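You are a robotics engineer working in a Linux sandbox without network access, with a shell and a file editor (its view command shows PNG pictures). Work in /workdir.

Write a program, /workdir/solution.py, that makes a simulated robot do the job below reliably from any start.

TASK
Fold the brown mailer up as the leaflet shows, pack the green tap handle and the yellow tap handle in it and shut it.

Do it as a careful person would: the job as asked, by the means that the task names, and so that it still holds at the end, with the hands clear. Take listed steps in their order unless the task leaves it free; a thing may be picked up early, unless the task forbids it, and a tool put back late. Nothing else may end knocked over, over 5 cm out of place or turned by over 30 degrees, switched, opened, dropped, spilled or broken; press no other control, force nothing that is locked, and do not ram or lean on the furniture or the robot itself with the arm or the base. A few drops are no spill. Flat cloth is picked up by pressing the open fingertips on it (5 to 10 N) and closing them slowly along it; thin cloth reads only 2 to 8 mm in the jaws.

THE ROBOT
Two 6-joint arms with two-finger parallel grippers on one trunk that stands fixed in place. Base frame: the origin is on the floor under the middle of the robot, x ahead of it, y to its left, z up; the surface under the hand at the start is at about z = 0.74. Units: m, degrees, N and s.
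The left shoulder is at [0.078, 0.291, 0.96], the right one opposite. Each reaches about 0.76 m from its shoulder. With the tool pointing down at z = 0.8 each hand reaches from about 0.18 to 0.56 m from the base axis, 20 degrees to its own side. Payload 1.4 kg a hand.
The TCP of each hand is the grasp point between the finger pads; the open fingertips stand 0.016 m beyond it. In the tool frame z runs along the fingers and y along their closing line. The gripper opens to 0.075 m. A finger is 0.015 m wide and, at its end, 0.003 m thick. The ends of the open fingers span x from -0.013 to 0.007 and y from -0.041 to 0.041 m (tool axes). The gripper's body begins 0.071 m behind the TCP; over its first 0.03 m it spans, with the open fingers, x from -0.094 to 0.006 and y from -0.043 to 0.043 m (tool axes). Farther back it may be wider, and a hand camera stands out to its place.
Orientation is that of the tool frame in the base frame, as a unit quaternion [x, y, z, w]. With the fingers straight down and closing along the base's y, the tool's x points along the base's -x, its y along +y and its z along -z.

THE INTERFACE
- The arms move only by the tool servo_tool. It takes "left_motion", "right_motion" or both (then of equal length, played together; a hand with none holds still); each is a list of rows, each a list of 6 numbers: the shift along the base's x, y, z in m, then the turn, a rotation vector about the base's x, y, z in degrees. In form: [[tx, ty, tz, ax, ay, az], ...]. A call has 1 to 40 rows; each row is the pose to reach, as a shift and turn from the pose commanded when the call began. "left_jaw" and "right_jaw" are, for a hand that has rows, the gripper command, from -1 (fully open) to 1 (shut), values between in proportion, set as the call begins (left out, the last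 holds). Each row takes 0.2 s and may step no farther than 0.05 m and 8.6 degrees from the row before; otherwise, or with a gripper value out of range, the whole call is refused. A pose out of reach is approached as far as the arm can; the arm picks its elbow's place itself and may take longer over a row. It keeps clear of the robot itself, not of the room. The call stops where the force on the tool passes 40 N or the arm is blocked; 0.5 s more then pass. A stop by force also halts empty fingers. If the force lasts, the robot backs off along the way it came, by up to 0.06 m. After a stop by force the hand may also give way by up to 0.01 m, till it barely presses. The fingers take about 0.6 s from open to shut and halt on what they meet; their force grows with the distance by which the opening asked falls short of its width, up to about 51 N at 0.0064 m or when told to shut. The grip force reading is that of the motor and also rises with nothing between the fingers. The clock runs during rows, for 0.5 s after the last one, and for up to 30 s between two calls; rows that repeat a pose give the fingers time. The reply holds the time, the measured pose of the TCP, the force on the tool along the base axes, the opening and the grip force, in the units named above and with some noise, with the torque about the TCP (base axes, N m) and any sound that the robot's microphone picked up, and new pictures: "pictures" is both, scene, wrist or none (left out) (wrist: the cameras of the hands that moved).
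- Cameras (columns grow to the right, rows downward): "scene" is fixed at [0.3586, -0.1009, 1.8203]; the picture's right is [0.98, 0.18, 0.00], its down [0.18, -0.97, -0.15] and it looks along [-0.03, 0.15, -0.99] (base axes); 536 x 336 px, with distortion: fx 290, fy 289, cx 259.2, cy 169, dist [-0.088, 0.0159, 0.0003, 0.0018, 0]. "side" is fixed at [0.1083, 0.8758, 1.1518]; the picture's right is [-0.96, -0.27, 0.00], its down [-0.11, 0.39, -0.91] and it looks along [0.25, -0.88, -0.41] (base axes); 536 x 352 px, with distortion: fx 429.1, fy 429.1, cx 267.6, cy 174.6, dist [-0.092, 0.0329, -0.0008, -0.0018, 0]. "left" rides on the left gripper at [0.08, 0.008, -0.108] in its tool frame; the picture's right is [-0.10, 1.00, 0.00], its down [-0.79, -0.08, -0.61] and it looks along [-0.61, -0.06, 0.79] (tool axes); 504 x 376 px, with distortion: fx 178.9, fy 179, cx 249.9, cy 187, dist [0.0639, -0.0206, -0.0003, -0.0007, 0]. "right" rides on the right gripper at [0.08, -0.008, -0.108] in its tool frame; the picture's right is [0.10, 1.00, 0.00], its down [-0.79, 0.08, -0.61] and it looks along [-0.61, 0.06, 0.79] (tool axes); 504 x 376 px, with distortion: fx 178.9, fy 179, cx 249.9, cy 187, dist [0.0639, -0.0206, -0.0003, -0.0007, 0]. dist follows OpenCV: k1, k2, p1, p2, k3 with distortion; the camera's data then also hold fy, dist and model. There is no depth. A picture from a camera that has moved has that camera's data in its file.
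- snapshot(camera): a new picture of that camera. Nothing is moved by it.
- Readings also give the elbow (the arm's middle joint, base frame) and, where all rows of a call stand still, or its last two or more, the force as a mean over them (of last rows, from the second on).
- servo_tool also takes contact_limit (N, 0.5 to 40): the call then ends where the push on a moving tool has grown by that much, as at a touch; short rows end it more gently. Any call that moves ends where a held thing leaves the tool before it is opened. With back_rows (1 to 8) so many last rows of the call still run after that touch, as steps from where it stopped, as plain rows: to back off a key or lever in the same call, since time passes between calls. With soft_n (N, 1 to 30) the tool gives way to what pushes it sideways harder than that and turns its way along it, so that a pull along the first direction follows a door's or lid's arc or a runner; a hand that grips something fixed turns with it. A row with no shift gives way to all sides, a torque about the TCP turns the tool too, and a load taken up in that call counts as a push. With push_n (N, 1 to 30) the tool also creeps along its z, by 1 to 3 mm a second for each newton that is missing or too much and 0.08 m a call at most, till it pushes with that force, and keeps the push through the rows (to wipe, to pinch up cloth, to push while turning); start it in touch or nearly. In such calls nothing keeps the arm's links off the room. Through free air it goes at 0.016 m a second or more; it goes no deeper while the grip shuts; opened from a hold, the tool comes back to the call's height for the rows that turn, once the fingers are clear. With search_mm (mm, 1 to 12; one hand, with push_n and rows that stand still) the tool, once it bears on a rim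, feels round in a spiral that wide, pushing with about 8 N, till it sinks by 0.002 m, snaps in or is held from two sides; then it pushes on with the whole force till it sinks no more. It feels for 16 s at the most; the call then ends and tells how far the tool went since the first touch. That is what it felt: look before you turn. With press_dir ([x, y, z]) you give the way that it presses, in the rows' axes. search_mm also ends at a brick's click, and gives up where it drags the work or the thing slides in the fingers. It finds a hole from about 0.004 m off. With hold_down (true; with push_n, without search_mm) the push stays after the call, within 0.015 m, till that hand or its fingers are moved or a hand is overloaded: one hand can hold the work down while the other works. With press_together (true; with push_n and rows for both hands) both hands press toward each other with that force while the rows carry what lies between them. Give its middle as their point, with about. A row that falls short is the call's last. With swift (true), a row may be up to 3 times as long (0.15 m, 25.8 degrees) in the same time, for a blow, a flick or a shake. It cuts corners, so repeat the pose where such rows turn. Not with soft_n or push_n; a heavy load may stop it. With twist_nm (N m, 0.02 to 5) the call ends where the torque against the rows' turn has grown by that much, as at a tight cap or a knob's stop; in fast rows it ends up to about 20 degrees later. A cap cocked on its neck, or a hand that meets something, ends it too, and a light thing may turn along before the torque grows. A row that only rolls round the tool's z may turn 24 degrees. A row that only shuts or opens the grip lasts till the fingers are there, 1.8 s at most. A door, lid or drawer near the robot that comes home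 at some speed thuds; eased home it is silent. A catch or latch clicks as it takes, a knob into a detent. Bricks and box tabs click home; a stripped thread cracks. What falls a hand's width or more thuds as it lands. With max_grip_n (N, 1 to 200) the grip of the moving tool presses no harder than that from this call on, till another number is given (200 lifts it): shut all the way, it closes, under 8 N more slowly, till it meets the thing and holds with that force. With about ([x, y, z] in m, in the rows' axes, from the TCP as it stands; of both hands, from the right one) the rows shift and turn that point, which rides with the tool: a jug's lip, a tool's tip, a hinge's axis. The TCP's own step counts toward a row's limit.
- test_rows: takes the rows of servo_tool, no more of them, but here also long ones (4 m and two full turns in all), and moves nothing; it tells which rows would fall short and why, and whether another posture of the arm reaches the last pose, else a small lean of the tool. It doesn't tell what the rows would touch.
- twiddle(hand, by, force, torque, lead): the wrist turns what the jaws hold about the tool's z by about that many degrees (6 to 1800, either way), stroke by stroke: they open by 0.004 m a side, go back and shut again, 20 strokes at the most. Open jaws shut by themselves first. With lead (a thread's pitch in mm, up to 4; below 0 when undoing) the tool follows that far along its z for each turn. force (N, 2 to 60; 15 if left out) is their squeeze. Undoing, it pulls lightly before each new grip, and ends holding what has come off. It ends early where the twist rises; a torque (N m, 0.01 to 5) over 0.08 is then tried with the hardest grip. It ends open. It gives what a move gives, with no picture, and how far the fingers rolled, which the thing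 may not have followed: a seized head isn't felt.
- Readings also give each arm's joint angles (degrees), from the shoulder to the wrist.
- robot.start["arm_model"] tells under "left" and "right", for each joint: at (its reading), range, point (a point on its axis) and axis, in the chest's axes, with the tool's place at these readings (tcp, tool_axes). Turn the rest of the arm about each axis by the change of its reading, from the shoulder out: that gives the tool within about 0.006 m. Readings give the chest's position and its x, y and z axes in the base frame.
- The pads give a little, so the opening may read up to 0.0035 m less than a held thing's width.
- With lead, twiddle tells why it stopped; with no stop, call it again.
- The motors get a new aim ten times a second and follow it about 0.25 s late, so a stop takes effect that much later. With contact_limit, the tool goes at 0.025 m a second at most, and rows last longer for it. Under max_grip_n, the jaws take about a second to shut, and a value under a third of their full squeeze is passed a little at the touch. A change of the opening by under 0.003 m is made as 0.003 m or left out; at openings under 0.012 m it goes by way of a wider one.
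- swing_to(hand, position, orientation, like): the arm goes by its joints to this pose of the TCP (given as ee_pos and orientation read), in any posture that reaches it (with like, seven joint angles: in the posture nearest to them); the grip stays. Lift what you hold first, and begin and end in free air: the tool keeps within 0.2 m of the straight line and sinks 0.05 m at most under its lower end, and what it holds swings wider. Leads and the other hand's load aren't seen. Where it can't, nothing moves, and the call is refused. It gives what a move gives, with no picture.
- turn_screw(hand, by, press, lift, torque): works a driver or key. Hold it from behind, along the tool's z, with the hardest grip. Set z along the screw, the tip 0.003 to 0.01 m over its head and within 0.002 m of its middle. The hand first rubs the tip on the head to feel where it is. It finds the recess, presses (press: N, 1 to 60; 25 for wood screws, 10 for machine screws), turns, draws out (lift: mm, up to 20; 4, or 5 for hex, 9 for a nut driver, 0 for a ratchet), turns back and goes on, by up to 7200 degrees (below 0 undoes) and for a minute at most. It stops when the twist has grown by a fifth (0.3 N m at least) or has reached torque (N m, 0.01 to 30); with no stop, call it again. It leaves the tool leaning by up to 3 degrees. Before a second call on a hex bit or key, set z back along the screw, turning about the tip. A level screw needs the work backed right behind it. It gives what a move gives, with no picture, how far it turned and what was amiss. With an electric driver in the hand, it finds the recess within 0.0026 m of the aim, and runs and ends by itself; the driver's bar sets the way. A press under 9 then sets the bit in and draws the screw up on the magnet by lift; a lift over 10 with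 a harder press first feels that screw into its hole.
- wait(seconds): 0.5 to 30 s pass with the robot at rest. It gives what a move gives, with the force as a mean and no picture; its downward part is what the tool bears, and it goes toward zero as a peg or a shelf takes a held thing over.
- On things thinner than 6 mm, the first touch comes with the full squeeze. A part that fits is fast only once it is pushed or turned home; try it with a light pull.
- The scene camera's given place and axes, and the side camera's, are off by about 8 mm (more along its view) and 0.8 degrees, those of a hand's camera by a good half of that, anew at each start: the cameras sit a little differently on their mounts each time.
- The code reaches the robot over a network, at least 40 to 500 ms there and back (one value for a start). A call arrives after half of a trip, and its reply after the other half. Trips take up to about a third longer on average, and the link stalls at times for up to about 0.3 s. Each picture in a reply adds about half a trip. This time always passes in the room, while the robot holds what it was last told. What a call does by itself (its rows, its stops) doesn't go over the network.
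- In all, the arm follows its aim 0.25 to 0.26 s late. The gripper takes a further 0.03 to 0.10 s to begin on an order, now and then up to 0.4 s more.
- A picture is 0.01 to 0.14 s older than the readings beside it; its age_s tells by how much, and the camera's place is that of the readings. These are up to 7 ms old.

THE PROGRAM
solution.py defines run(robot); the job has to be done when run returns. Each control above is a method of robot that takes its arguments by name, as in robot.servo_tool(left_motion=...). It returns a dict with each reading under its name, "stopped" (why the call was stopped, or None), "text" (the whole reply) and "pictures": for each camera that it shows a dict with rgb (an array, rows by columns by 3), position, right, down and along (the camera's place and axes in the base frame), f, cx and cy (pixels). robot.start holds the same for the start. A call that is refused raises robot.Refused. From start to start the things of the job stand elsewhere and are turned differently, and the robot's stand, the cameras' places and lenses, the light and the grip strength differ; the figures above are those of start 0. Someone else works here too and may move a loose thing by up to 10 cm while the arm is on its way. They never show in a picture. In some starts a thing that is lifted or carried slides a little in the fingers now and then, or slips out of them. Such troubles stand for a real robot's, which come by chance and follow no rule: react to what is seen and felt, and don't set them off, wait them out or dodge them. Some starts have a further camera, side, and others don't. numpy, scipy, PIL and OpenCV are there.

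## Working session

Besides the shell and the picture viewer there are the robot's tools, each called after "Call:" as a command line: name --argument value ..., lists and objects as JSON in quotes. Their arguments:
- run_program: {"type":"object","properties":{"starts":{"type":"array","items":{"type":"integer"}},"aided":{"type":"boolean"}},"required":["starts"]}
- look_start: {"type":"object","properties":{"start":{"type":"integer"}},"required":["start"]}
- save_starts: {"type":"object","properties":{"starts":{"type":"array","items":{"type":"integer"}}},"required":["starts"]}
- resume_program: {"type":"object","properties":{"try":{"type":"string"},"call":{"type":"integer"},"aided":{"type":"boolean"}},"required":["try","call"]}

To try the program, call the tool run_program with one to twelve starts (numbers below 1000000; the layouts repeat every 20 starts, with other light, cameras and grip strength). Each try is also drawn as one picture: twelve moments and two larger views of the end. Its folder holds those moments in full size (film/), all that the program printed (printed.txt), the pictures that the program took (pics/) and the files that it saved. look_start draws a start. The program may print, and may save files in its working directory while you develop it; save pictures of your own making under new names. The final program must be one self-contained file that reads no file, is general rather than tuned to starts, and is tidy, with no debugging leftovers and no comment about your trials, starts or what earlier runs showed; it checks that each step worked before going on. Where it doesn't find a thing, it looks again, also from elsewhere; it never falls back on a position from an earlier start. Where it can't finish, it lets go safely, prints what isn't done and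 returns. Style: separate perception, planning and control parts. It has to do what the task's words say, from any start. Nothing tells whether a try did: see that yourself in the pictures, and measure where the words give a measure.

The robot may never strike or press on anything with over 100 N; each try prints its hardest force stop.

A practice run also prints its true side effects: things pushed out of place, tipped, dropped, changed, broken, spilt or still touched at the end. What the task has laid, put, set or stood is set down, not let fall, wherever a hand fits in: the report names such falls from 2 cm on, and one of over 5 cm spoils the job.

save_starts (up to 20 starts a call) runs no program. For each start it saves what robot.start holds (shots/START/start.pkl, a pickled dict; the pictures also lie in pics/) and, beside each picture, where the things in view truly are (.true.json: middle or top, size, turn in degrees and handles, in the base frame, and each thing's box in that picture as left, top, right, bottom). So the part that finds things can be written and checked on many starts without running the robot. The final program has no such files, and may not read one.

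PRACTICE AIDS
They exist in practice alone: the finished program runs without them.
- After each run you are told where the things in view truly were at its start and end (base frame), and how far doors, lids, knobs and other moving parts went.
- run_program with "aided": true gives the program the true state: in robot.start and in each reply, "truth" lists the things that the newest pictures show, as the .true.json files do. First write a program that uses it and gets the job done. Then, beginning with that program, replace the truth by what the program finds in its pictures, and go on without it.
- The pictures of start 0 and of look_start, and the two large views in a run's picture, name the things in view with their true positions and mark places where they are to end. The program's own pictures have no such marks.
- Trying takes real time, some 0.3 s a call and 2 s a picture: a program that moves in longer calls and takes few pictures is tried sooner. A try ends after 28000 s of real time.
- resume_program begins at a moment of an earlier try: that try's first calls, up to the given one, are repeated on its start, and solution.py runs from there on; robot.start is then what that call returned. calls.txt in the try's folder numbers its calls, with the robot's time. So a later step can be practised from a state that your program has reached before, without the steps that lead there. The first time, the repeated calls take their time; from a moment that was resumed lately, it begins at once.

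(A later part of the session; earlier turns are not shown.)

View /workdir/v/side.png

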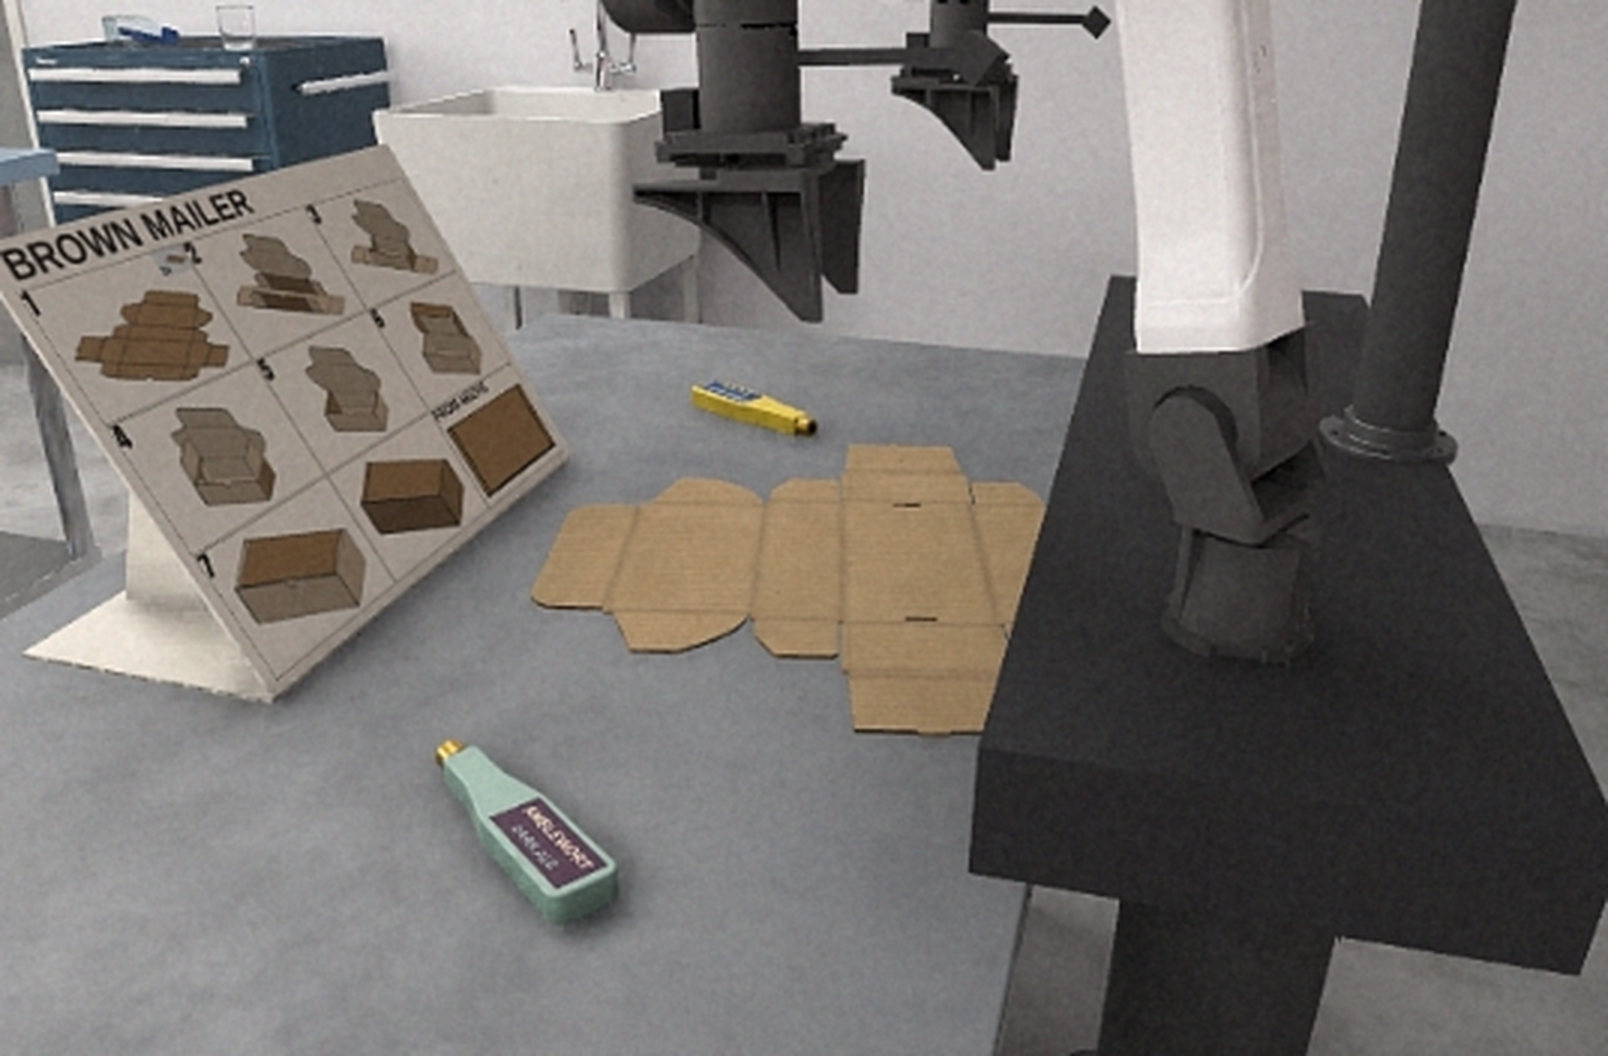

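View /workdir/v/left.png

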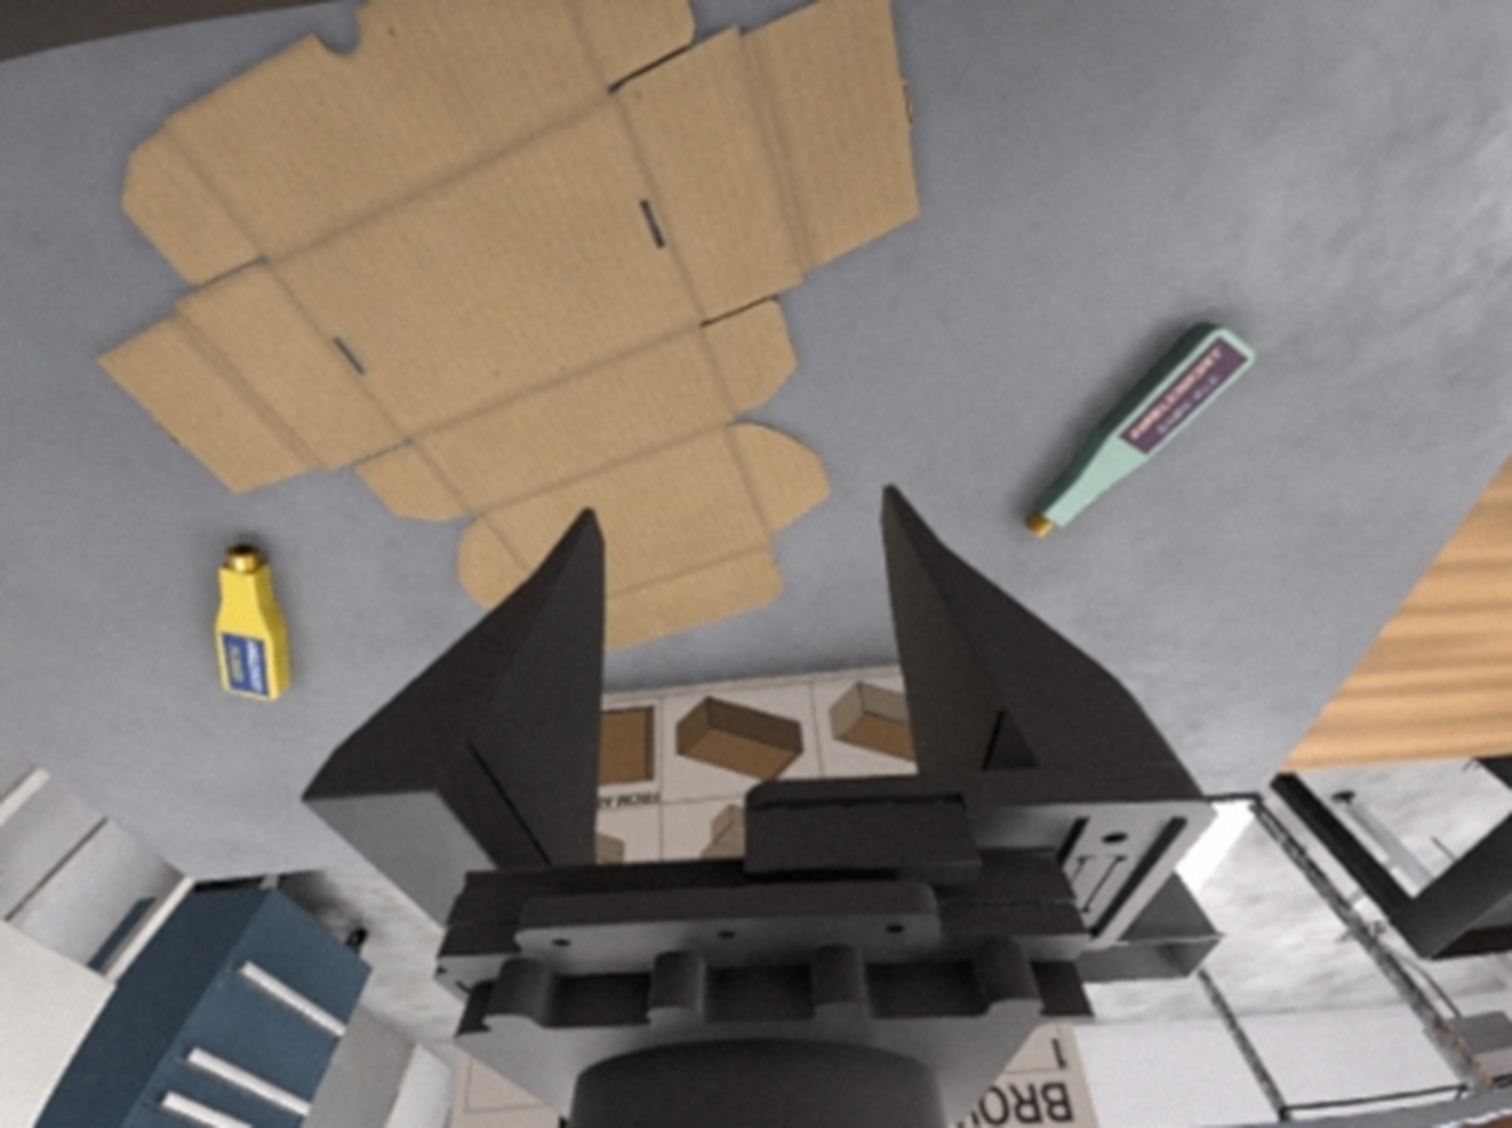

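View /workdir/v/all.png

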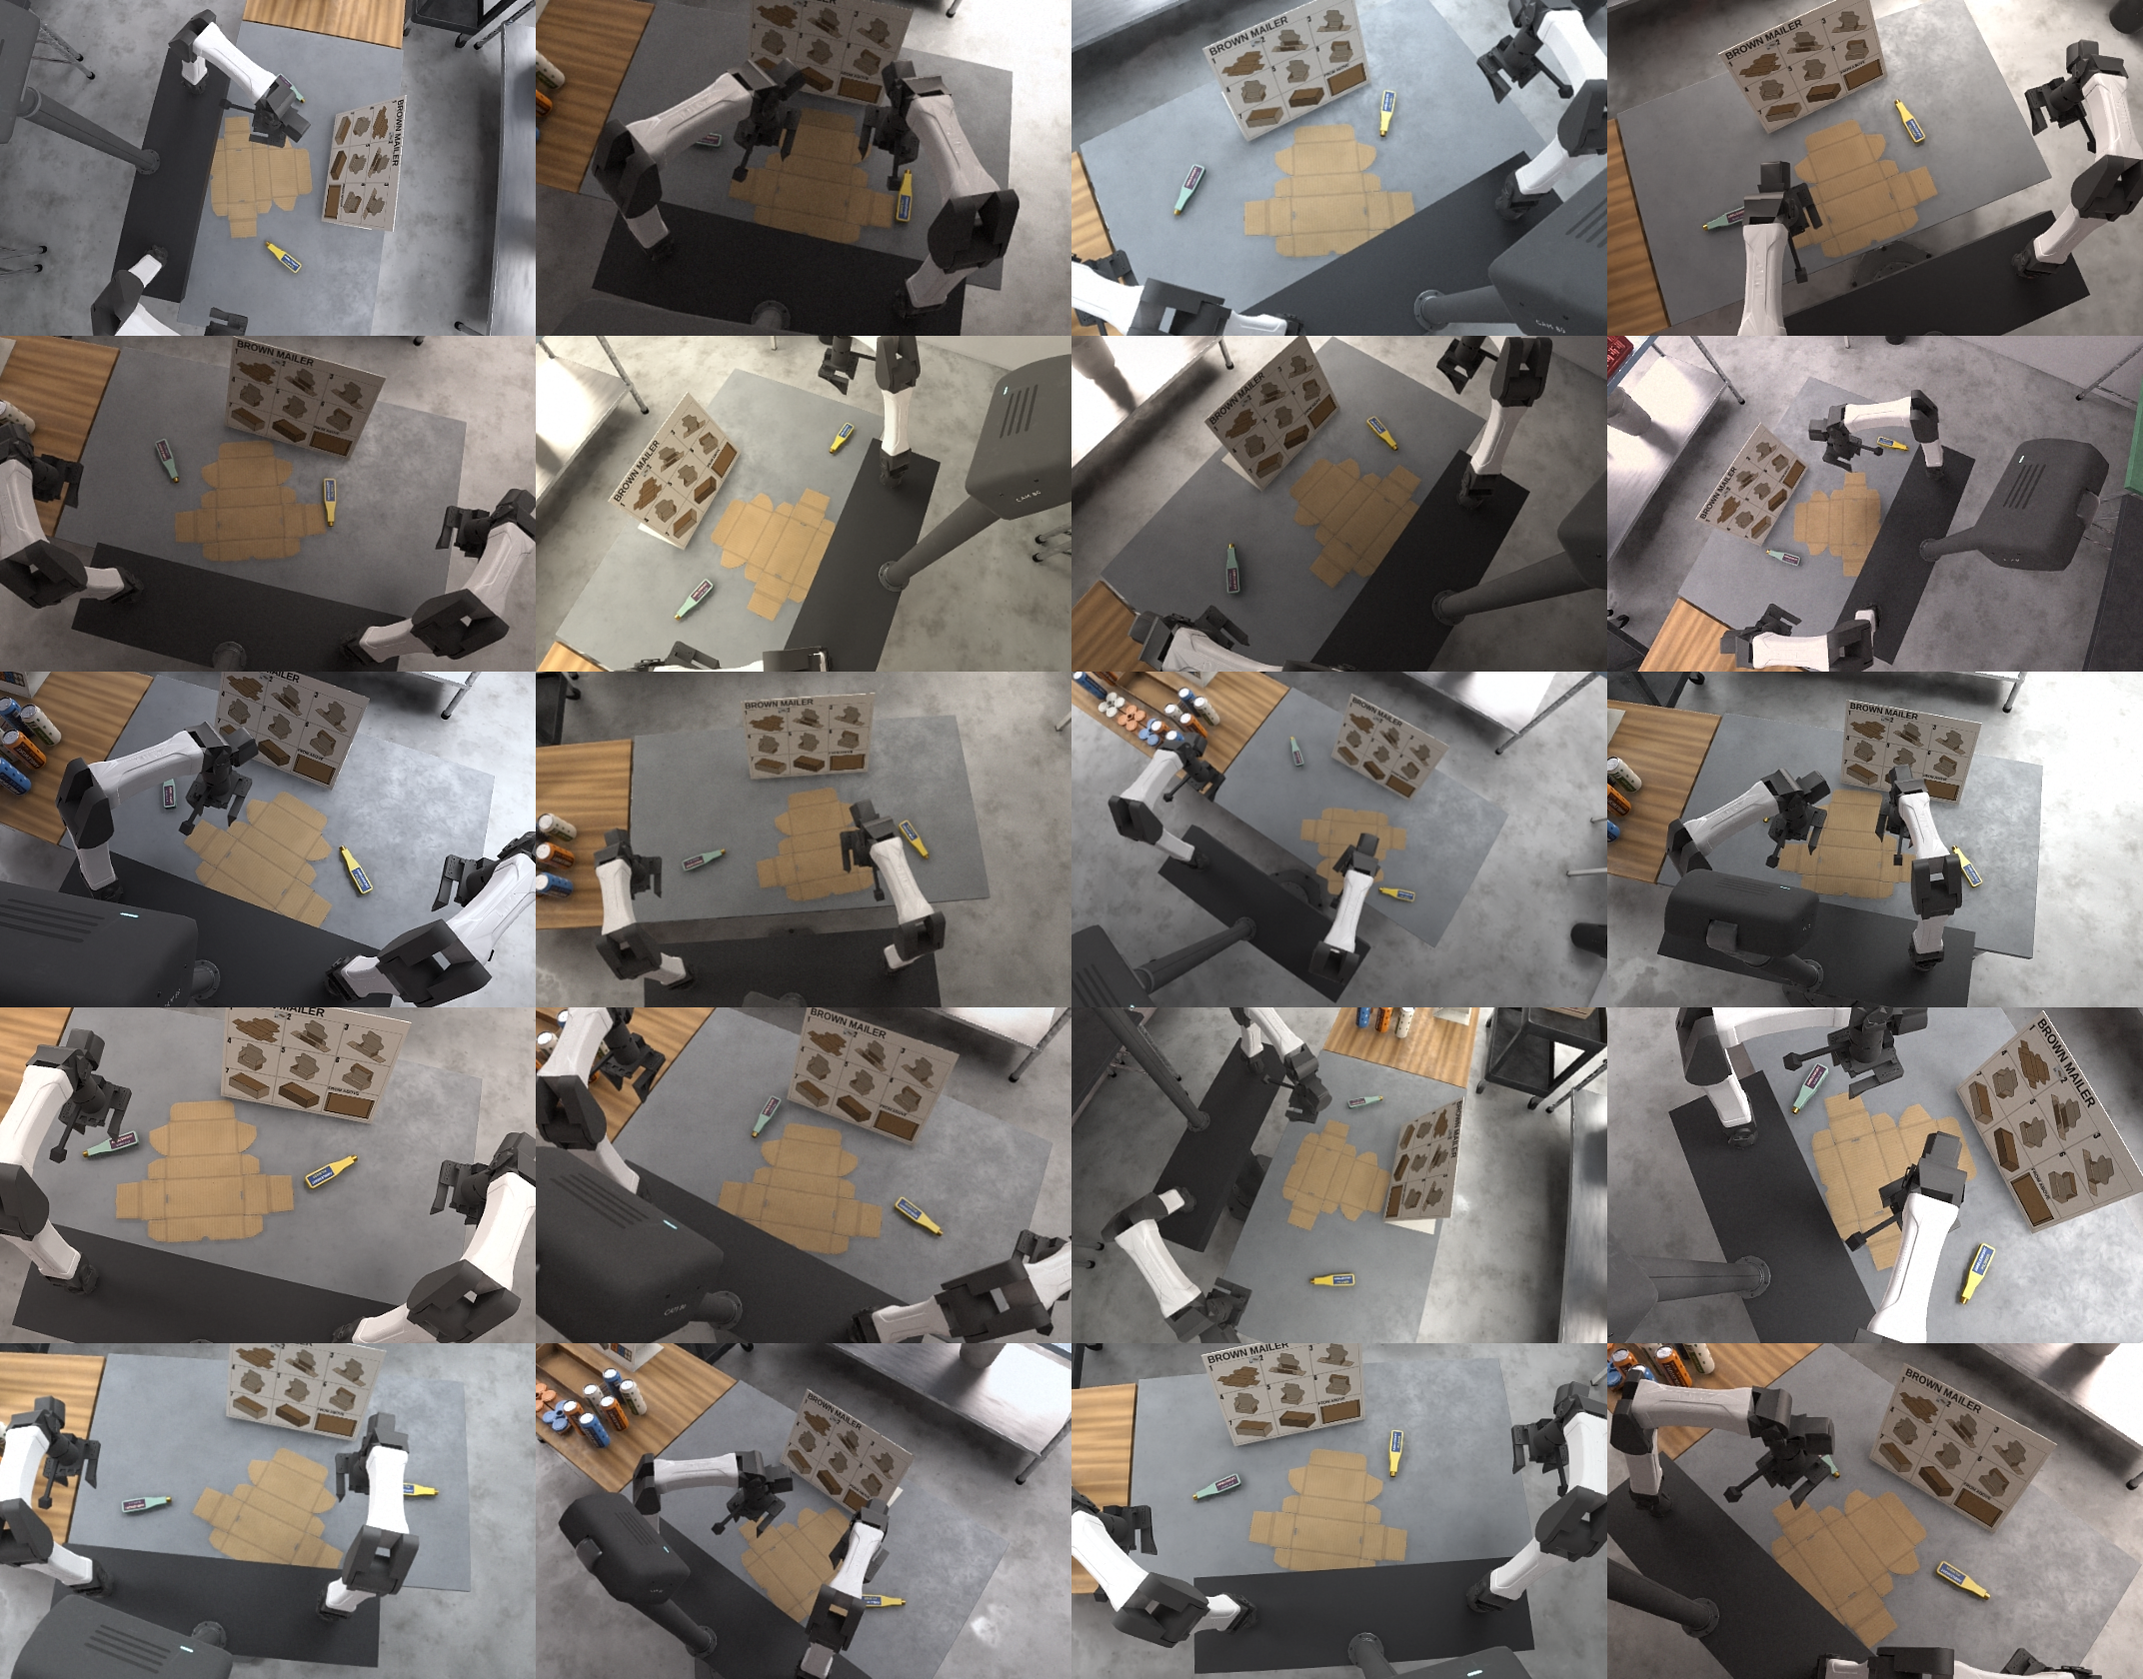

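```bash
cd /workdir; cat > tab.py <<'E'
import json,glob,pickle,numpy as np
for i in range(20):
    T={}
    for f in glob.glob(f'shots/{i}/pics/*.true.json'):
        for t in json.load(open(f))['things']: T.setdefault(t['name'],t)
    d=pickle.load(open(f'shots/{i}/start.pkl','rb'))
    m=T['brown mailer']
    print(i,m['centre'],m['size'],m['yaw'],T.get('brown mailer inside',{}).get('size'),'|G',T['green tap handle']['centre'][:2],T['green tap handle']['yaw'],T['green tap handle']['size'],'|Y',T['yellow tap handle']['centre'][:2],T['yellow tap handle']['yaw'],list(d['pictures']), [k for k in T if 'mailer' not in k and 'tap h' not in k])
print()
for i in [0,1,2,3]:
    T={}
    for f in glob.glob(f'shots/{i}/pics/*.true.json'):
        for t in json.load(open(f))['things']: T.setdefault(t['name'],t)
    m=T['brown mailer']; c=np.array(m['centre']); a=np.radians(m['yaw']+90)
    R=np.array([[np.cos(a),np.sin(a),0],[-np.sin(a),np.cos(a),0],[0,0,1]])
    print('start',i)
    for k,t in sorted(T.items()):
        if 'pivot' in t:
            print('  ',k[13:].ljust(18),'c',np.round(R@(t['centre']-c)*1000),'piv',np.round(R@(t['pivot']-c)*1000),'ax',np.round(R@t['axis'],2),'h',[np.round(R@(h-c)*1000) for h in t.get('handles',[])],t['now'],t['shut_open'])
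E
python3 tab.py
```

```text
0 [0.266, 0.028, 0.741] [0.206, 0.103, 0.003] -76.0 [0.162, 0.076] |G [0.395, 0.402] 145.0 [0.15, 0.038, 0.018] |Y [0.473, -0.236] -28.0 ['scene', 'right', 'left', 'side'] []
1 [0.283, -0.032, 0.741] [0.206, 0.103, 0.003] -88.0 [0.162, 0.076] |G [0.378, 0.335] -87.0 [0.15, 0.038, 0.018] |Y [0.343, -0.287] -179.0 ['scene', 'right', 'left', 'side'] []
2 [0.292, 0.077, 0.741] [0.206, 0.103, 0.003] -116.0 [0.162, 0.076] |G [0.539, 0.387] -50.0 [0.15, 0.038, 0.018] |Y [0.473, -0.218] -41.0 ['scene', 'right', 'left', 'side'] []
3 [0.368, 0.042, 0.741] [0.206, 0.103, 0.003] -90.0 [0.162, 0.076] |G [0.475, 0.423] -91.0 [0.15, 0.038, 0.018] |Y [0.566, -0.192] -173.0 ['scene', 'right', 'left', 'side'] []
4 [0.332, 0.04, 0.741] [0.206, 0.103, 0.003] -73.0 [0.162, 0.076] |G [0.463, 0.34] 37.0 [0.15, 0.038, 0.018] |Y [0.452, -0.186] 13.0 ['scene', 'right', 'left', 'side'] []
5 [0.272, 0.016, 0.741] [0.206, 0.103, 0.003] -91.0 [0.162, 0.076] |G [0.482, 0.293] -106.0 [0.15, 0.038, 0.018] |Y [0.277, -0.461] -99.0 ['scene', 'right', 'left', 'side'] []
6 [0.267, -0.107, 0.741] [0.206, 0.103, 0.003] -93.0 [0.162, 0.076] |G [0.508, 0.257] 135.0 [0.15, 0.038, 0.018] |Y [0.408, -0.404] -19.0 ['scene', 'right', 'left', 'side'] []
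7 [0.278, 0.008, 0.741] [0.206, 0.103, 0.003] -64.0 [0.162, 0.076] |G [0.486, 0.276] -171.0 [0.15, 0.038, 0.018] |Y [0.276, -0.399] 7.0 ['scene', 'right', 'left', 'side'] []
8 [0.266, -0.018, 0.741] [0.206, 0.103, 0.003] -105.0 [0.162, 0.076] |G [0.432, 0.333] -152.0 [0.15, 0.038, 0.018] |Y [0.372, -0.28] -135.0 ['scene', 'right', 'left', 'side'] []
9 [0.4, -0.143, 0.741] [0.206, 0.103, 0.003] -84.0 [0.162, 0.076] |G [0.442, 0.267] 107.0 [0.15, 0.038, 0.018] |Y [0.455, -0.455] 28.0 ['scene', 'right', 'left', 'side'] []
10 [0.512, -0.14, 0.741] [0.206, 0.103, 0.003] 118.0 [0.162, 0.076] |G [0.699, 0.298] -130.0 [0.15, 0.038, 0.018] |Y [0.397, -0.43] -70.0 ['scene', 'right', 'left', 'side'] []
11 [0.333, -0.03, 0.741] [0.206, 0.103, 0.003] -84.0 [0.162, 0.076] |G [0.492, 0.27] -9.0 [0.15, 0.038, 0.018] |Y [0.394, -0.401] -142.0 ['scene', 'right', 'left', 'side'] []
12 [0.321, 0.099, 0.741] [0.206, 0.103, 0.003] -74.0 [0.162, 0.076] |G [0.396, 0.378] -58.0 [0.15, 0.038, 0.018] |Y [0.466, -0.211] 132.0 ['scene', 'right', 'left', 'side'] []
13 [0.284, -0.03, 0.741] [0.206, 0.103, 0.003] -73.0 [0.162, 0.076] |G [0.496, 0.196] 1.0 [0.15, 0.038, 0.018] |Y [0.412, -0.34] 77.0 ['scene', 'right', 'left', 'side'] []
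14 [0.44, -0.005, 0.741] [0.206, 0.103, 0.003] -91.0 [0.162, 0.076] |G [0.519, 0.356] -148.0 [0.15, 0.038, 0.018] |Y [0.611, -0.375] 21.0 ['scene', 'right', 'left', 'side'] []
15 [0.286, 0.115, 0.741] [0.206, 0.103, 0.003] -98.0 [0.162, 0.076] |G [0.249, 0.39] 35.0 [0.15, 0.038, 0.018] |Y [0.413, -0.214] 37.0 ['scene', 'right', 'left', 'side'] []
16 [0.263, -0.123, 0.741] [0.206, 0.103, 0.003] -111.0 [0.162, 0.076] |G [0.317, 0.249] 105.0 [0.15, 0.038, 0.018] |Y [0.434, -0.56] 90.0 ['scene', 'right', 'left', 'side'] []
17 [0.306, -0.048, 0.741] [0.206, 0.103, 0.003] -103.0 [0.162, 0.076] |G [0.482, 0.299] -139.0 [0.15, 0.038, 0.018] |Y [0.392, -0.34] 125.0 ['scene', 'right', 'left', 'side'] []
18 [0.268, 0.075, 0.741] [0.206, 0.103, 0.003] -101.0 [0.162, 0.076] |G [0.434, 0.404] -70.0 [0.15, 0.038, 0.018] |Y [0.51, -0.147] -11.0 ['scene', 'right', 'left', 'side'] []
19 [0.262, -0.103, 0.741] [0.206, 0.103, 0.003] -102.0 [0.162, 0.076] |G [0.48, 0.138] 78.0 [0.15, 0.038, 0.018] |Y [0.46, -0.391] 98.0 ['scene', 'right', 'left', 'side'] []

start 0
   back wall          c [82.  0.  0.] piv [51. -0.  0.] ax [ 0.01 -1.    0.  ] h [] -0.0 [90.0, 0.0]
   front wall         c [-82.  -1.   0.] piv [-51.  -1.   0.] ax [-0.01  1.    0.  ] h [] 0.0 [90.0, 0.0]
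   left back ear      c [ 80. 122.   0.] piv [ 83. 100.   0.] ax [1.   0.01 0.  ] h [array([ 76., 140.,   0.])] 0.0 [90.0, 0.0]
   left front ear     c [-81. 121.   0.] piv [-83.  99.   0.] ax [1.   0.01 0.  ] h [array([-78., 138.,   0.])] -0.0 [90.0, 0.0]
   left inner wall    c [ -2. 200.   0.] piv [ -1. 170.   0.] ax [1.   0.01 0.  ] h [array([ -1., 223.,   0.])] -0.0 [90.0, 0.0]
   left lid wing      c [162. 115.   0.] piv [160.  93.   0.] ax [1.   0.01 0.  ] h [array([172., 136.,   0.])] 0.0 [90.0, 0.0]
   left outer wall    c [ -1. 133.   0.] piv [ -0. 103.   0.] ax [1.   0.01 0.  ] h [] -0.0 [90.0, 0.0]
   left wall top      c [ -1. 167.   0.] piv [ -1. 164.   0.] ax [1.   0.01 0.  ] h [] -0.0 [90.0, 0.0]
   lid                c [163.   1.   0.] piv [113.   1.   0.] ax [ 0.01 -1.    0.  ] h [] -0.0 [90.0, 0.0]
   right back ear     c [  82. -122.    0.] piv [ 84. -99.   0.] ax [-1.   -0.01  0.  ] h [array([  79., -139.,    0.])] 0.0 [90.0, 0.0]
   right lid wing     c [ 163. -114.    0.] piv [162. -91.   0.] ax [-1.   -0.01  0.  ] h [array([ 173., -135.,    0.])] 0.0 [90.0, 0.0]
   tuck flap          c [239.   1.   0.] piv [213.   2.   0.] ax [ 0.01 -1.    0.  ] h [array([259.,   1.,   0.])] -0.0 [90.0, 0.0]
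start 1
   back wall          c [82.  0.  0.] piv [52.  0.  0.] ax [-0. -1.  0.] h [] -0.0 [90.0, 0.0]
   left back ear      c [ 81. 122.   0.] piv [84. 99.  0.] ax [ 1. -0.  0.] h [array([ 78., 139.,   0.])] 0.0 [90.0, 0.0]
   left front ear     c [-80. 123.   0.] piv [-82. 101.   0.] ax [ 1. -0.  0.] h [array([-75., 140.,   0.])] -0.0 [90.0, 0.0]
   left inner wall    c [  2. 201.   0.] piv [  2. 171.   0.] ax [ 1. -0.  0.] h [array([  2., 223.,   0.])] -0.0 [90.0, 0.0]
   left lid wing      c [163. 113.   0.] piv [161.  91.   0.] ax [ 1. -0.  0.] h [array([174., 135.,   0.])] 0.0 [90.0, 0.0]
   left outer wall    c [  2. 134.   0.] piv [  1. 104.   0.] ax [ 1. -0.  0.] h [] -0.0 [90.0, 0.0]
   left wall top      c [  2. 168.   0.] piv [  2. 164.   0.] ax [ 1. -0.  0.] h [] -0.0 [90.0, 0.0]
   right back ear     c [  80. -123.    0.] piv [  83. -100.    0.] ax [-1.  0.  0.] h [array([  76., -140.,    0.])] 0.0 [90.0, 0.0]
   right inner wall   c [  -1. -200.    0.] piv [  -1. -171.    0.] ax [-1.  0.  0.] h [array([  -2., -223.,    0.])] -0.0 [90.0, 0.0]
   right lid wing     c [ 162. -116.    0.] piv [161. -93.   0.] ax [-1.  0.  0.] h [array([ 171., -137.,    0.])] 0.0 [90.0, 0.0]
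   right outer wall   c [  -1. -134.    0.] piv [  -1. -103.    0.] ax [-1.  0.  0.] h [] -0.0 [90.0, 0.0]
   right wall top     c [  -1. -168.    0.] piv [  -1. -164.    0.] ax [-1.  0.  0.] h [] -0.0 [90.0, 0.0]
start 2
   left front ear     c [-82. 122.   0.] piv [-84.  99.   0.] ax [1.   0.01 0.  ] h [array([-78., 139.,   0.])] -0.0 [90.0, 0.0]
   left inner wall    c [ -2. 200.   0.] piv [ -1. 171.   0.] ax [1.   0.01 0.  ] h [array([ -2., 223.,   0.])] -0.0 [90.0, 0.0]
   left outer wall    c [ -1. 134.   0.] piv [ -1. 103.   0.] ax [1.   0.01 0.  ] h [] -0.0 [90.0, 0.0]
   left wall top      c [ -1. 167.   0.] piv [ -1. 164.   0.] ax [1.   0.01 0.  ] h [] -0.0 [90.0, 0.0]
   right back ear     c [  81. -122.    0.] piv [  83. -100.    0.] ax [-1.   -0.01  0.  ] h [array([  77., -139.,    0.])] 0.0 [90.0, 0.0]
   right inner wall   c [   1. -201.    0.] piv [   0. -171.    0.] ax [-1.   -0.01  0.  ] h [array([   1., -223.,    0.])] -0.0 [90.0, 0.0]
   right lid wing     c [ 163. -113.    0.] piv [161. -91.   0.] ax [-1.   -0.01  0.  ] h [array([ 173., -135.,    0.])] 0.0 [90.0, 0.0]
   right wall top     c [   1. -168.    0.] piv [   0. -165.    0.] ax [-1.   -0.01  0.  ] h [] -0.0 [90.0, 0.0]
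start 3
   back wall          c [82.  0.  0.] piv [52.  0.  0.] ax [ 0. -1.  0.] h [] -0.0 [90.0, 0.0]
   front wall         c [-82.   0.   0.] piv [-51.   0.   0.] ax [0. 1. 0.] h [] 0.0 [90.0, 0.0]
   left back ear      c [ 81. 123.   0.] piv [ 83. 100.   0.] ax [1. 0. 0.] h [array([ 77., 140.,   0.])] 0.0 [90.0, 0.0]
   left front ear     c [-81. 123.   0.] piv [-83. 100.   0.] ax [1. 0. 0.] h [array([-77., 140.,   0.])] -0.0 [90.0, 0.0]
   left inner wall    c [  0. 201.   0.] piv [  0. 171.   0.] ax [1. 0. 0.] h [array([  0., 224.,   0.])] -0.0 [90.0, 0.0]
   left lid wing      c [162. 115.   0.] piv [161.  93.   0.] ax [1. 0. 0.] h [array([172., 137.,   0.])] 0.0 [90.0, 0.0]
   left outer wall    c [  0. 134.   0.] piv [  0. 104.   0.] ax [1. 0. 0.] h [] -0.0 [90.0, 0.0]
   left wall top      c [  0. 168.   0.] piv [  0. 165.   0.] ax [1. 0. 0.] h [] -0.0 [90.0, 0.0]
   lid                c [163.   1.   0.] piv [113.   0.   0.] ax [ 0. -1.  0.] h [] -0.0 [90.0, 0.0]
   right front ear    c [ -80. -122.    0.] piv [ -83. -100.    0.] ax [-1.  0.  0.] h [array([ -77., -139.,    0.])] -0.0 [90.0, 0.0]
   right inner wall   c [   0. -200.    0.] piv [   0. -171.    0.] ax [-1.  0.  0.] h [array([   0., -223.,    0.])] -0.0 [90.0, 0.0]
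   right outer wall   c [   0. -134.    0.] piv [   0. -103.    0.] ax [-1.  0.  0.] h [] -0.0 [90.0, 0.0]
```

```bash
cd /workdir; python3 -c "
from PIL import Image
W=Image.new('RGB',(536*4,352*5))
for i in range(20):
    W.paste(Image.open(f'shots/{i}/pics/000_side.png'),(536*(i%4),352*(i//4)))
W.save('v/all.png')
"
cat > solution.py <<'E'
import numpy as np
def run(robot):
    s=robot.start
    print(s['text'])
    print([m for m in dir(robot) if not m.startswith('_')])
    # look at the leaflet with the left hand
    r=robot.test_rows(left_motion=[[0.15,-0.05,-0.03,0,-30,0]])
    print(r)
    rows=[[0.18*k/8,-0.08*k/8,0.0*k/8,0,-25*k/8,0] for k in range(1,9)]
    r=robot.servo_tool(left_motion=rows,pictures='both')
    print(r['text'])
    r=robot.servo_tool(left_motion=[[0.04*k/2,0,-0.03*k/2,0,0,0] for k in (1,2)],left_jaw=1,pictures='both')
    print(r['text'])
    r=robot.servo_tool(left_motion=[[0.0,0,0,0,0,0] for k in (1,2)],left_jaw=-1,pictures='both')
    print(r['text'])
    print({k:v for k,v in r.items() if k not in ('pictures','text')})
E
```

```text
(no output)
```

View /workdir/v/all.png

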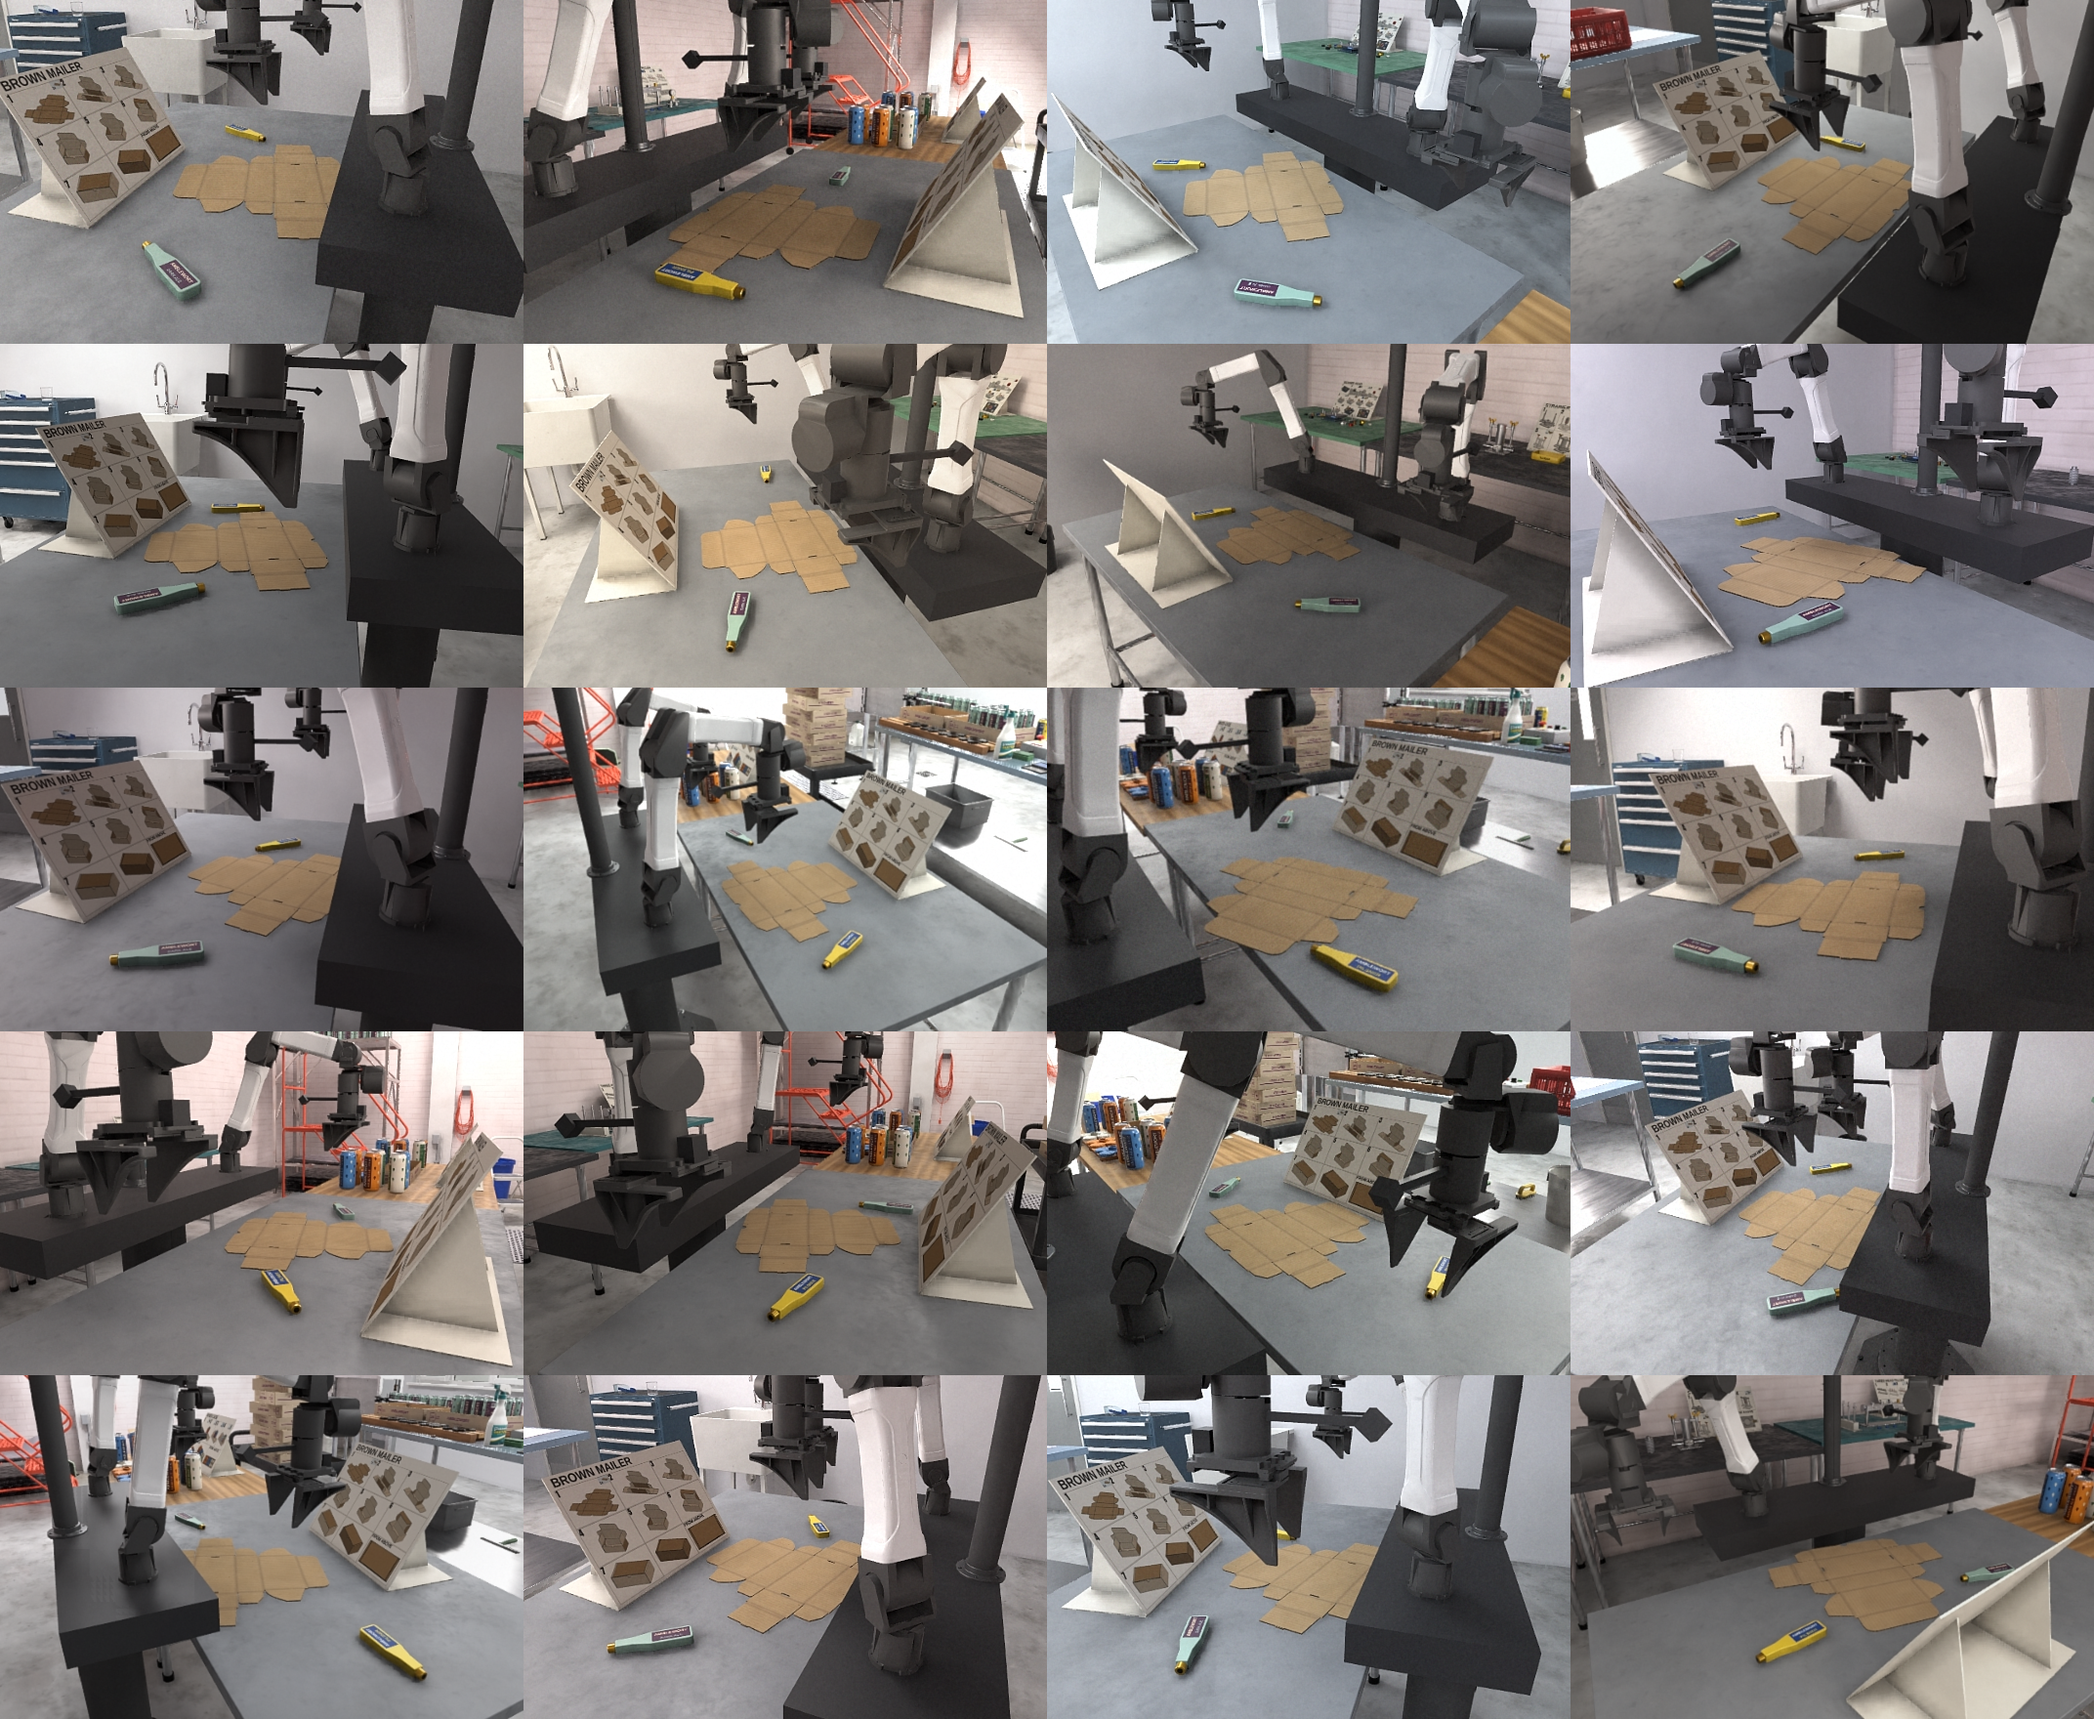

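Call:
run_program --starts '[0]' --aided true

```text
start 0: the program ran to its end; ended at 7 s after 4 calls; force stops 0; side effects: none; picture: runs/002_start0/film.png
truly, at the start (base frame, m): brown mailer middle [0.266, 0.028, 0.741], turned -76.0 degrees; green tap handle middle [0.395, 0.402, 0.749], turned 145.0 degrees; brown mailer inside top [0.27, 0.029, 0.743], turned -76.0 degrees; yellow tap handle middle [0.473, -0.236, 0.749], turned -28.0 degrees; brown mailer left back ear middle [0.314, 0.166, 0.741], turned to 0.0 degrees (shut 90.0, open 0.0); brown mailer left outer wall middle [0.233, 0.157, 0.741], turned to -0.0 degrees (shut 90.0, open 0.0); brown mailer left wall top middle [0.225, 0.19, 0.741], turned to -0.0 degrees (shut 90.0, open 0.0); brown mailer left lid wing middle [0.395, 0.179, 0.741], turned to 0.0 degrees (shut 90.0, open 0.0); brown mailer left inner wall middle [0.216, 0.222, 0.741], turned to -0.0 degrees (shut 90.0, open 0.0); brown mailer back wall middle [0.346, 0.048, 0.741], turned to -0.0 degrees (shut 90.0, open 0.0); brown mailer left front ear middle [0.158, 0.126, 0.741], turned to -0.0 degrees (shut 90.0, open 0.0); brown mailer lid middle [0.424, 0.068, 0.741], turned to -0.0 degrees (shut 90.0, open 0.0); brown mailer front wall middle [0.187, 0.007, 0.741], turned to 0.0 degrees (shut 90.0, open 0.0); brown mailer tuck flap middle [0.498, 0.087, 0.741], turned to -0.0 degrees (shut 90.0, open 0.0); brown mailer right back ear middle [0.375, -0.071, 0.741], turned to 0.0 degrees (shut 90.0, open 0.0); brown mailer right lid wing middle [0.452, -0.043, 0.741], turned to 0.0 degrees (shut 90.0, open 0.0)
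truly, at the end (base frame, m): brown mailer middle [0.266, 0.028, 0.741], turned -76.0 degrees; green tap handle middle [0.395, 0.402, 0.749], turned 145.0 degrees; brown mailer inside top [0.27, 0.029, 0.743], turned -76.0 degrees; yellow tap handle middle [0.473, -0.236, 0.749], turned -28.0 degrees; brown mailer tuck flap middle [0.498, 0.087, 0.741], turned to -0.0 degrees (shut 90.0, open 0.0); leaflet middle [0.688, 0.124, 0.873], turned -89.0 degrees; brown mailer lid middle [0.424, 0.068, 0.741], turned to -0.0 degrees (shut 90.0, open 0.0); brown mailer right lid wing middle [0.452, -0.043, 0.741], turned to 0.0 degrees (shut 90.0, open 0.0); brown mailer left lid wing middle [0.395, 0.179, 0.741], turned to 0.0 degrees (shut 90.0, open 0.0); brown mailer back wall middle [0.346, 0.048, 0.741], turned to -0.0 degrees (shut 90.0, open 0.0); brown mailer right back ear middle [0.375, -0.071, 0.741], turned to 0.0 degrees (shut 90.0, open 0.0); brown mailer left back ear middle [0.314, 0.166, 0.741], turned to 0.0 degrees (shut 90.0, open 0.0); brown mailer right outer wall middle [0.3, -0.102, 0.741], turned to -0.0 degrees (shut 90.0, open 0.0); brown mailer right inner wall middle [0.317, -0.167, 0.741], turned to -0.0 degrees (shut 90.0, open 0.0); brown mailer left outer wall middle [0.233, 0.157, 0.741], turned to -0.0 degrees (shut 90.0, open 0.0); brown mailer right wall top middle [0.308, -0.135, 0.741], turned to -0.0 degrees (shut 90.0, open 0.0)
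truly, parts that move: brown mailer left back ear turns from 90 (shut) to 0 (open) degrees: 0 at the start, 0 to 0 on the way, 0 at the end; brown mailer left outer wall turns from 90 (shut) to 0 (open) degrees: -0 at the start, -0 to -0 on the way, -0 at the end; brown mailer left wall top turns from 90 (shut) to 0 (open) degrees: -0 at the start, -0 to -0 on the way, -0 at the end; brown mailer left lid wing turns from 90 (shut) to 0 (open) degrees: 0 at the start, 0 to 0 on the way, 0 at the end; brown mailer left inner wall turns from 90 (shut) to 0 (open) degrees: -0 at the start, -0 to -0 on the way, -0 at the end; brown mailer back wall turns from 90 (shut) to 0 (open) degrees: -0 at the start, -0 to -0 on the way, -0 at the end; brown mailer left front ear turns from 90 (shut) to 0 (open) degrees: -0 at the start, -0 to -0 on the way, -0 at the end; brown mailer lid turns from 90 (shut) to 0 (open) degrees: -0 at the start, -0 to -0 on the way, -0 at the end
 'yaw': -28.0, 'tilt': 0, 'foot_top_z': [0.74, 0.758]}, {'name': 'brown mailer tuck flap', 'centre': [0.498, 0.087, 0.741], 'handles': [[0.517, 0.092, 0.741]], 'moves': 'turns', 'axis': [0.25, -0.97, 0.0], 'pivot': [0.472, 0.081, 0.741], 'now': -0.0, 'shut_open': [90.0, 0.0]}, {'name': 'leaflet', 'centre': [0.688, 0.124, 0.873], 'size': [0.42, 0.193, 0.265], 'yaw': -89.0, 'tilt': 0, 'foot_top_z': [0.74, 1.005]}, {'name': 'brown mailer lid', 'centre': [0.424, 0.068, 0.741], 'moves': 'turns', 'axis': [0.25, -0.97, 0.0], 'pivot': [0.375, 0.056, 0.741], 'now': -0.0, 'shut_open': [90.0, 0.0]}, {'name': 'brown mailer right lid wing', 'centre': [0.452, -0.043, 0.741], 'handles': [[0.467, -0.061, 0.741]], 'moves': 'turns', 'axis': [-0.97, -0.25, 0.0], 'pivot': [0.445, -0.021, 0.741], 'now': 0.0, 'shut_open': [90.0,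 0.0]}, {'name': 'brown mailer left lid wing', 'centre': [0.395, 0.179, 0.741], 'handles': [[0.4, 0.202, 0.741]], 'moves': 'turns', 'axis': [0.97, 0.25, 0.0], 'pivot': [0.399, 0.157, 0.741], 'now': 0.0, 'shut_open': [90.0, 0.0]}, {'name': 'brown mailer back wall', 'centre': [0.346, 0.048, 0.741], 'moves': 'turns', 'axis': [0.25, -0.97, 0.0], 'pivot': [0.316, 0.04, 0.741], 'now': -0.0, 'shut_open': [90.0, 0.0]}, {'name': 'brown mailer right back ear', 'centre': [0.375, -0.071, 0.741], 'handles': [[0.376, -0.088, 0.741]], 'moves': 'turns', 'axis': [-0.97, -0.25, 0.0], 'pivot': [0.372, -0.048, 0.741], 'now': 0.0, 'shut_open': [90.0, 0.0]}, {'name': 'brown mailer left back ear', 'centre': [0.314, 0.166, 0.741], 'handles': [[0.306, 0.182, 0.741]], 'moves': 'turns', 'axis': [0.97, 0.25, 0.0], 'pivot': [0.322, 0.145, 0.741], 'now': 0.0, 'shut_open': [90.0, 0.0]}, {'name': 'brown mailer right outer wall', 'centre': [0.3, -0.102, 0.741], 'moves': 'turns', 'axis': [-0.97, -0.25, 0.0], 'pivot': [0.292, -0.072, 0.741], 'now': -0.0, 'shut_open': [90.0, 0.0]}, {'name': 'brown mailer right inner wall', 'centre': [0.317, -0.167, 0.741], 'handles': [[0.322, -0.189, 0.741]], 'moves': 'turns', 'axis': [-0.97, -0.25, 0.0], 'pivot': [0.309, -0.138, 0.741], 'now': -0.0, 'shut_open': [90.0, 0.0]}, {'name': 'brown mailer left outer wall', 'centre': [0.233, 0.157, 0.741], 'moves': 'turns', 'axis': [0.97, 0.25, 0.0], 'pivot': [0.241, 0.128, 0.741], 'now': -0.0, 'shut_open': [90.0, 0.0]}, {'name': 'brown mailer right wall top', 'centre': [0.308, -0.135, 0.741], 'moves': 'turns', 'axis': [-0.97, -0.25, 0.0], 'pivot': [0.307, -0.131, 0.741], 'now': -0.0, 'shut_open': [90.0, 0.0]}]}
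```

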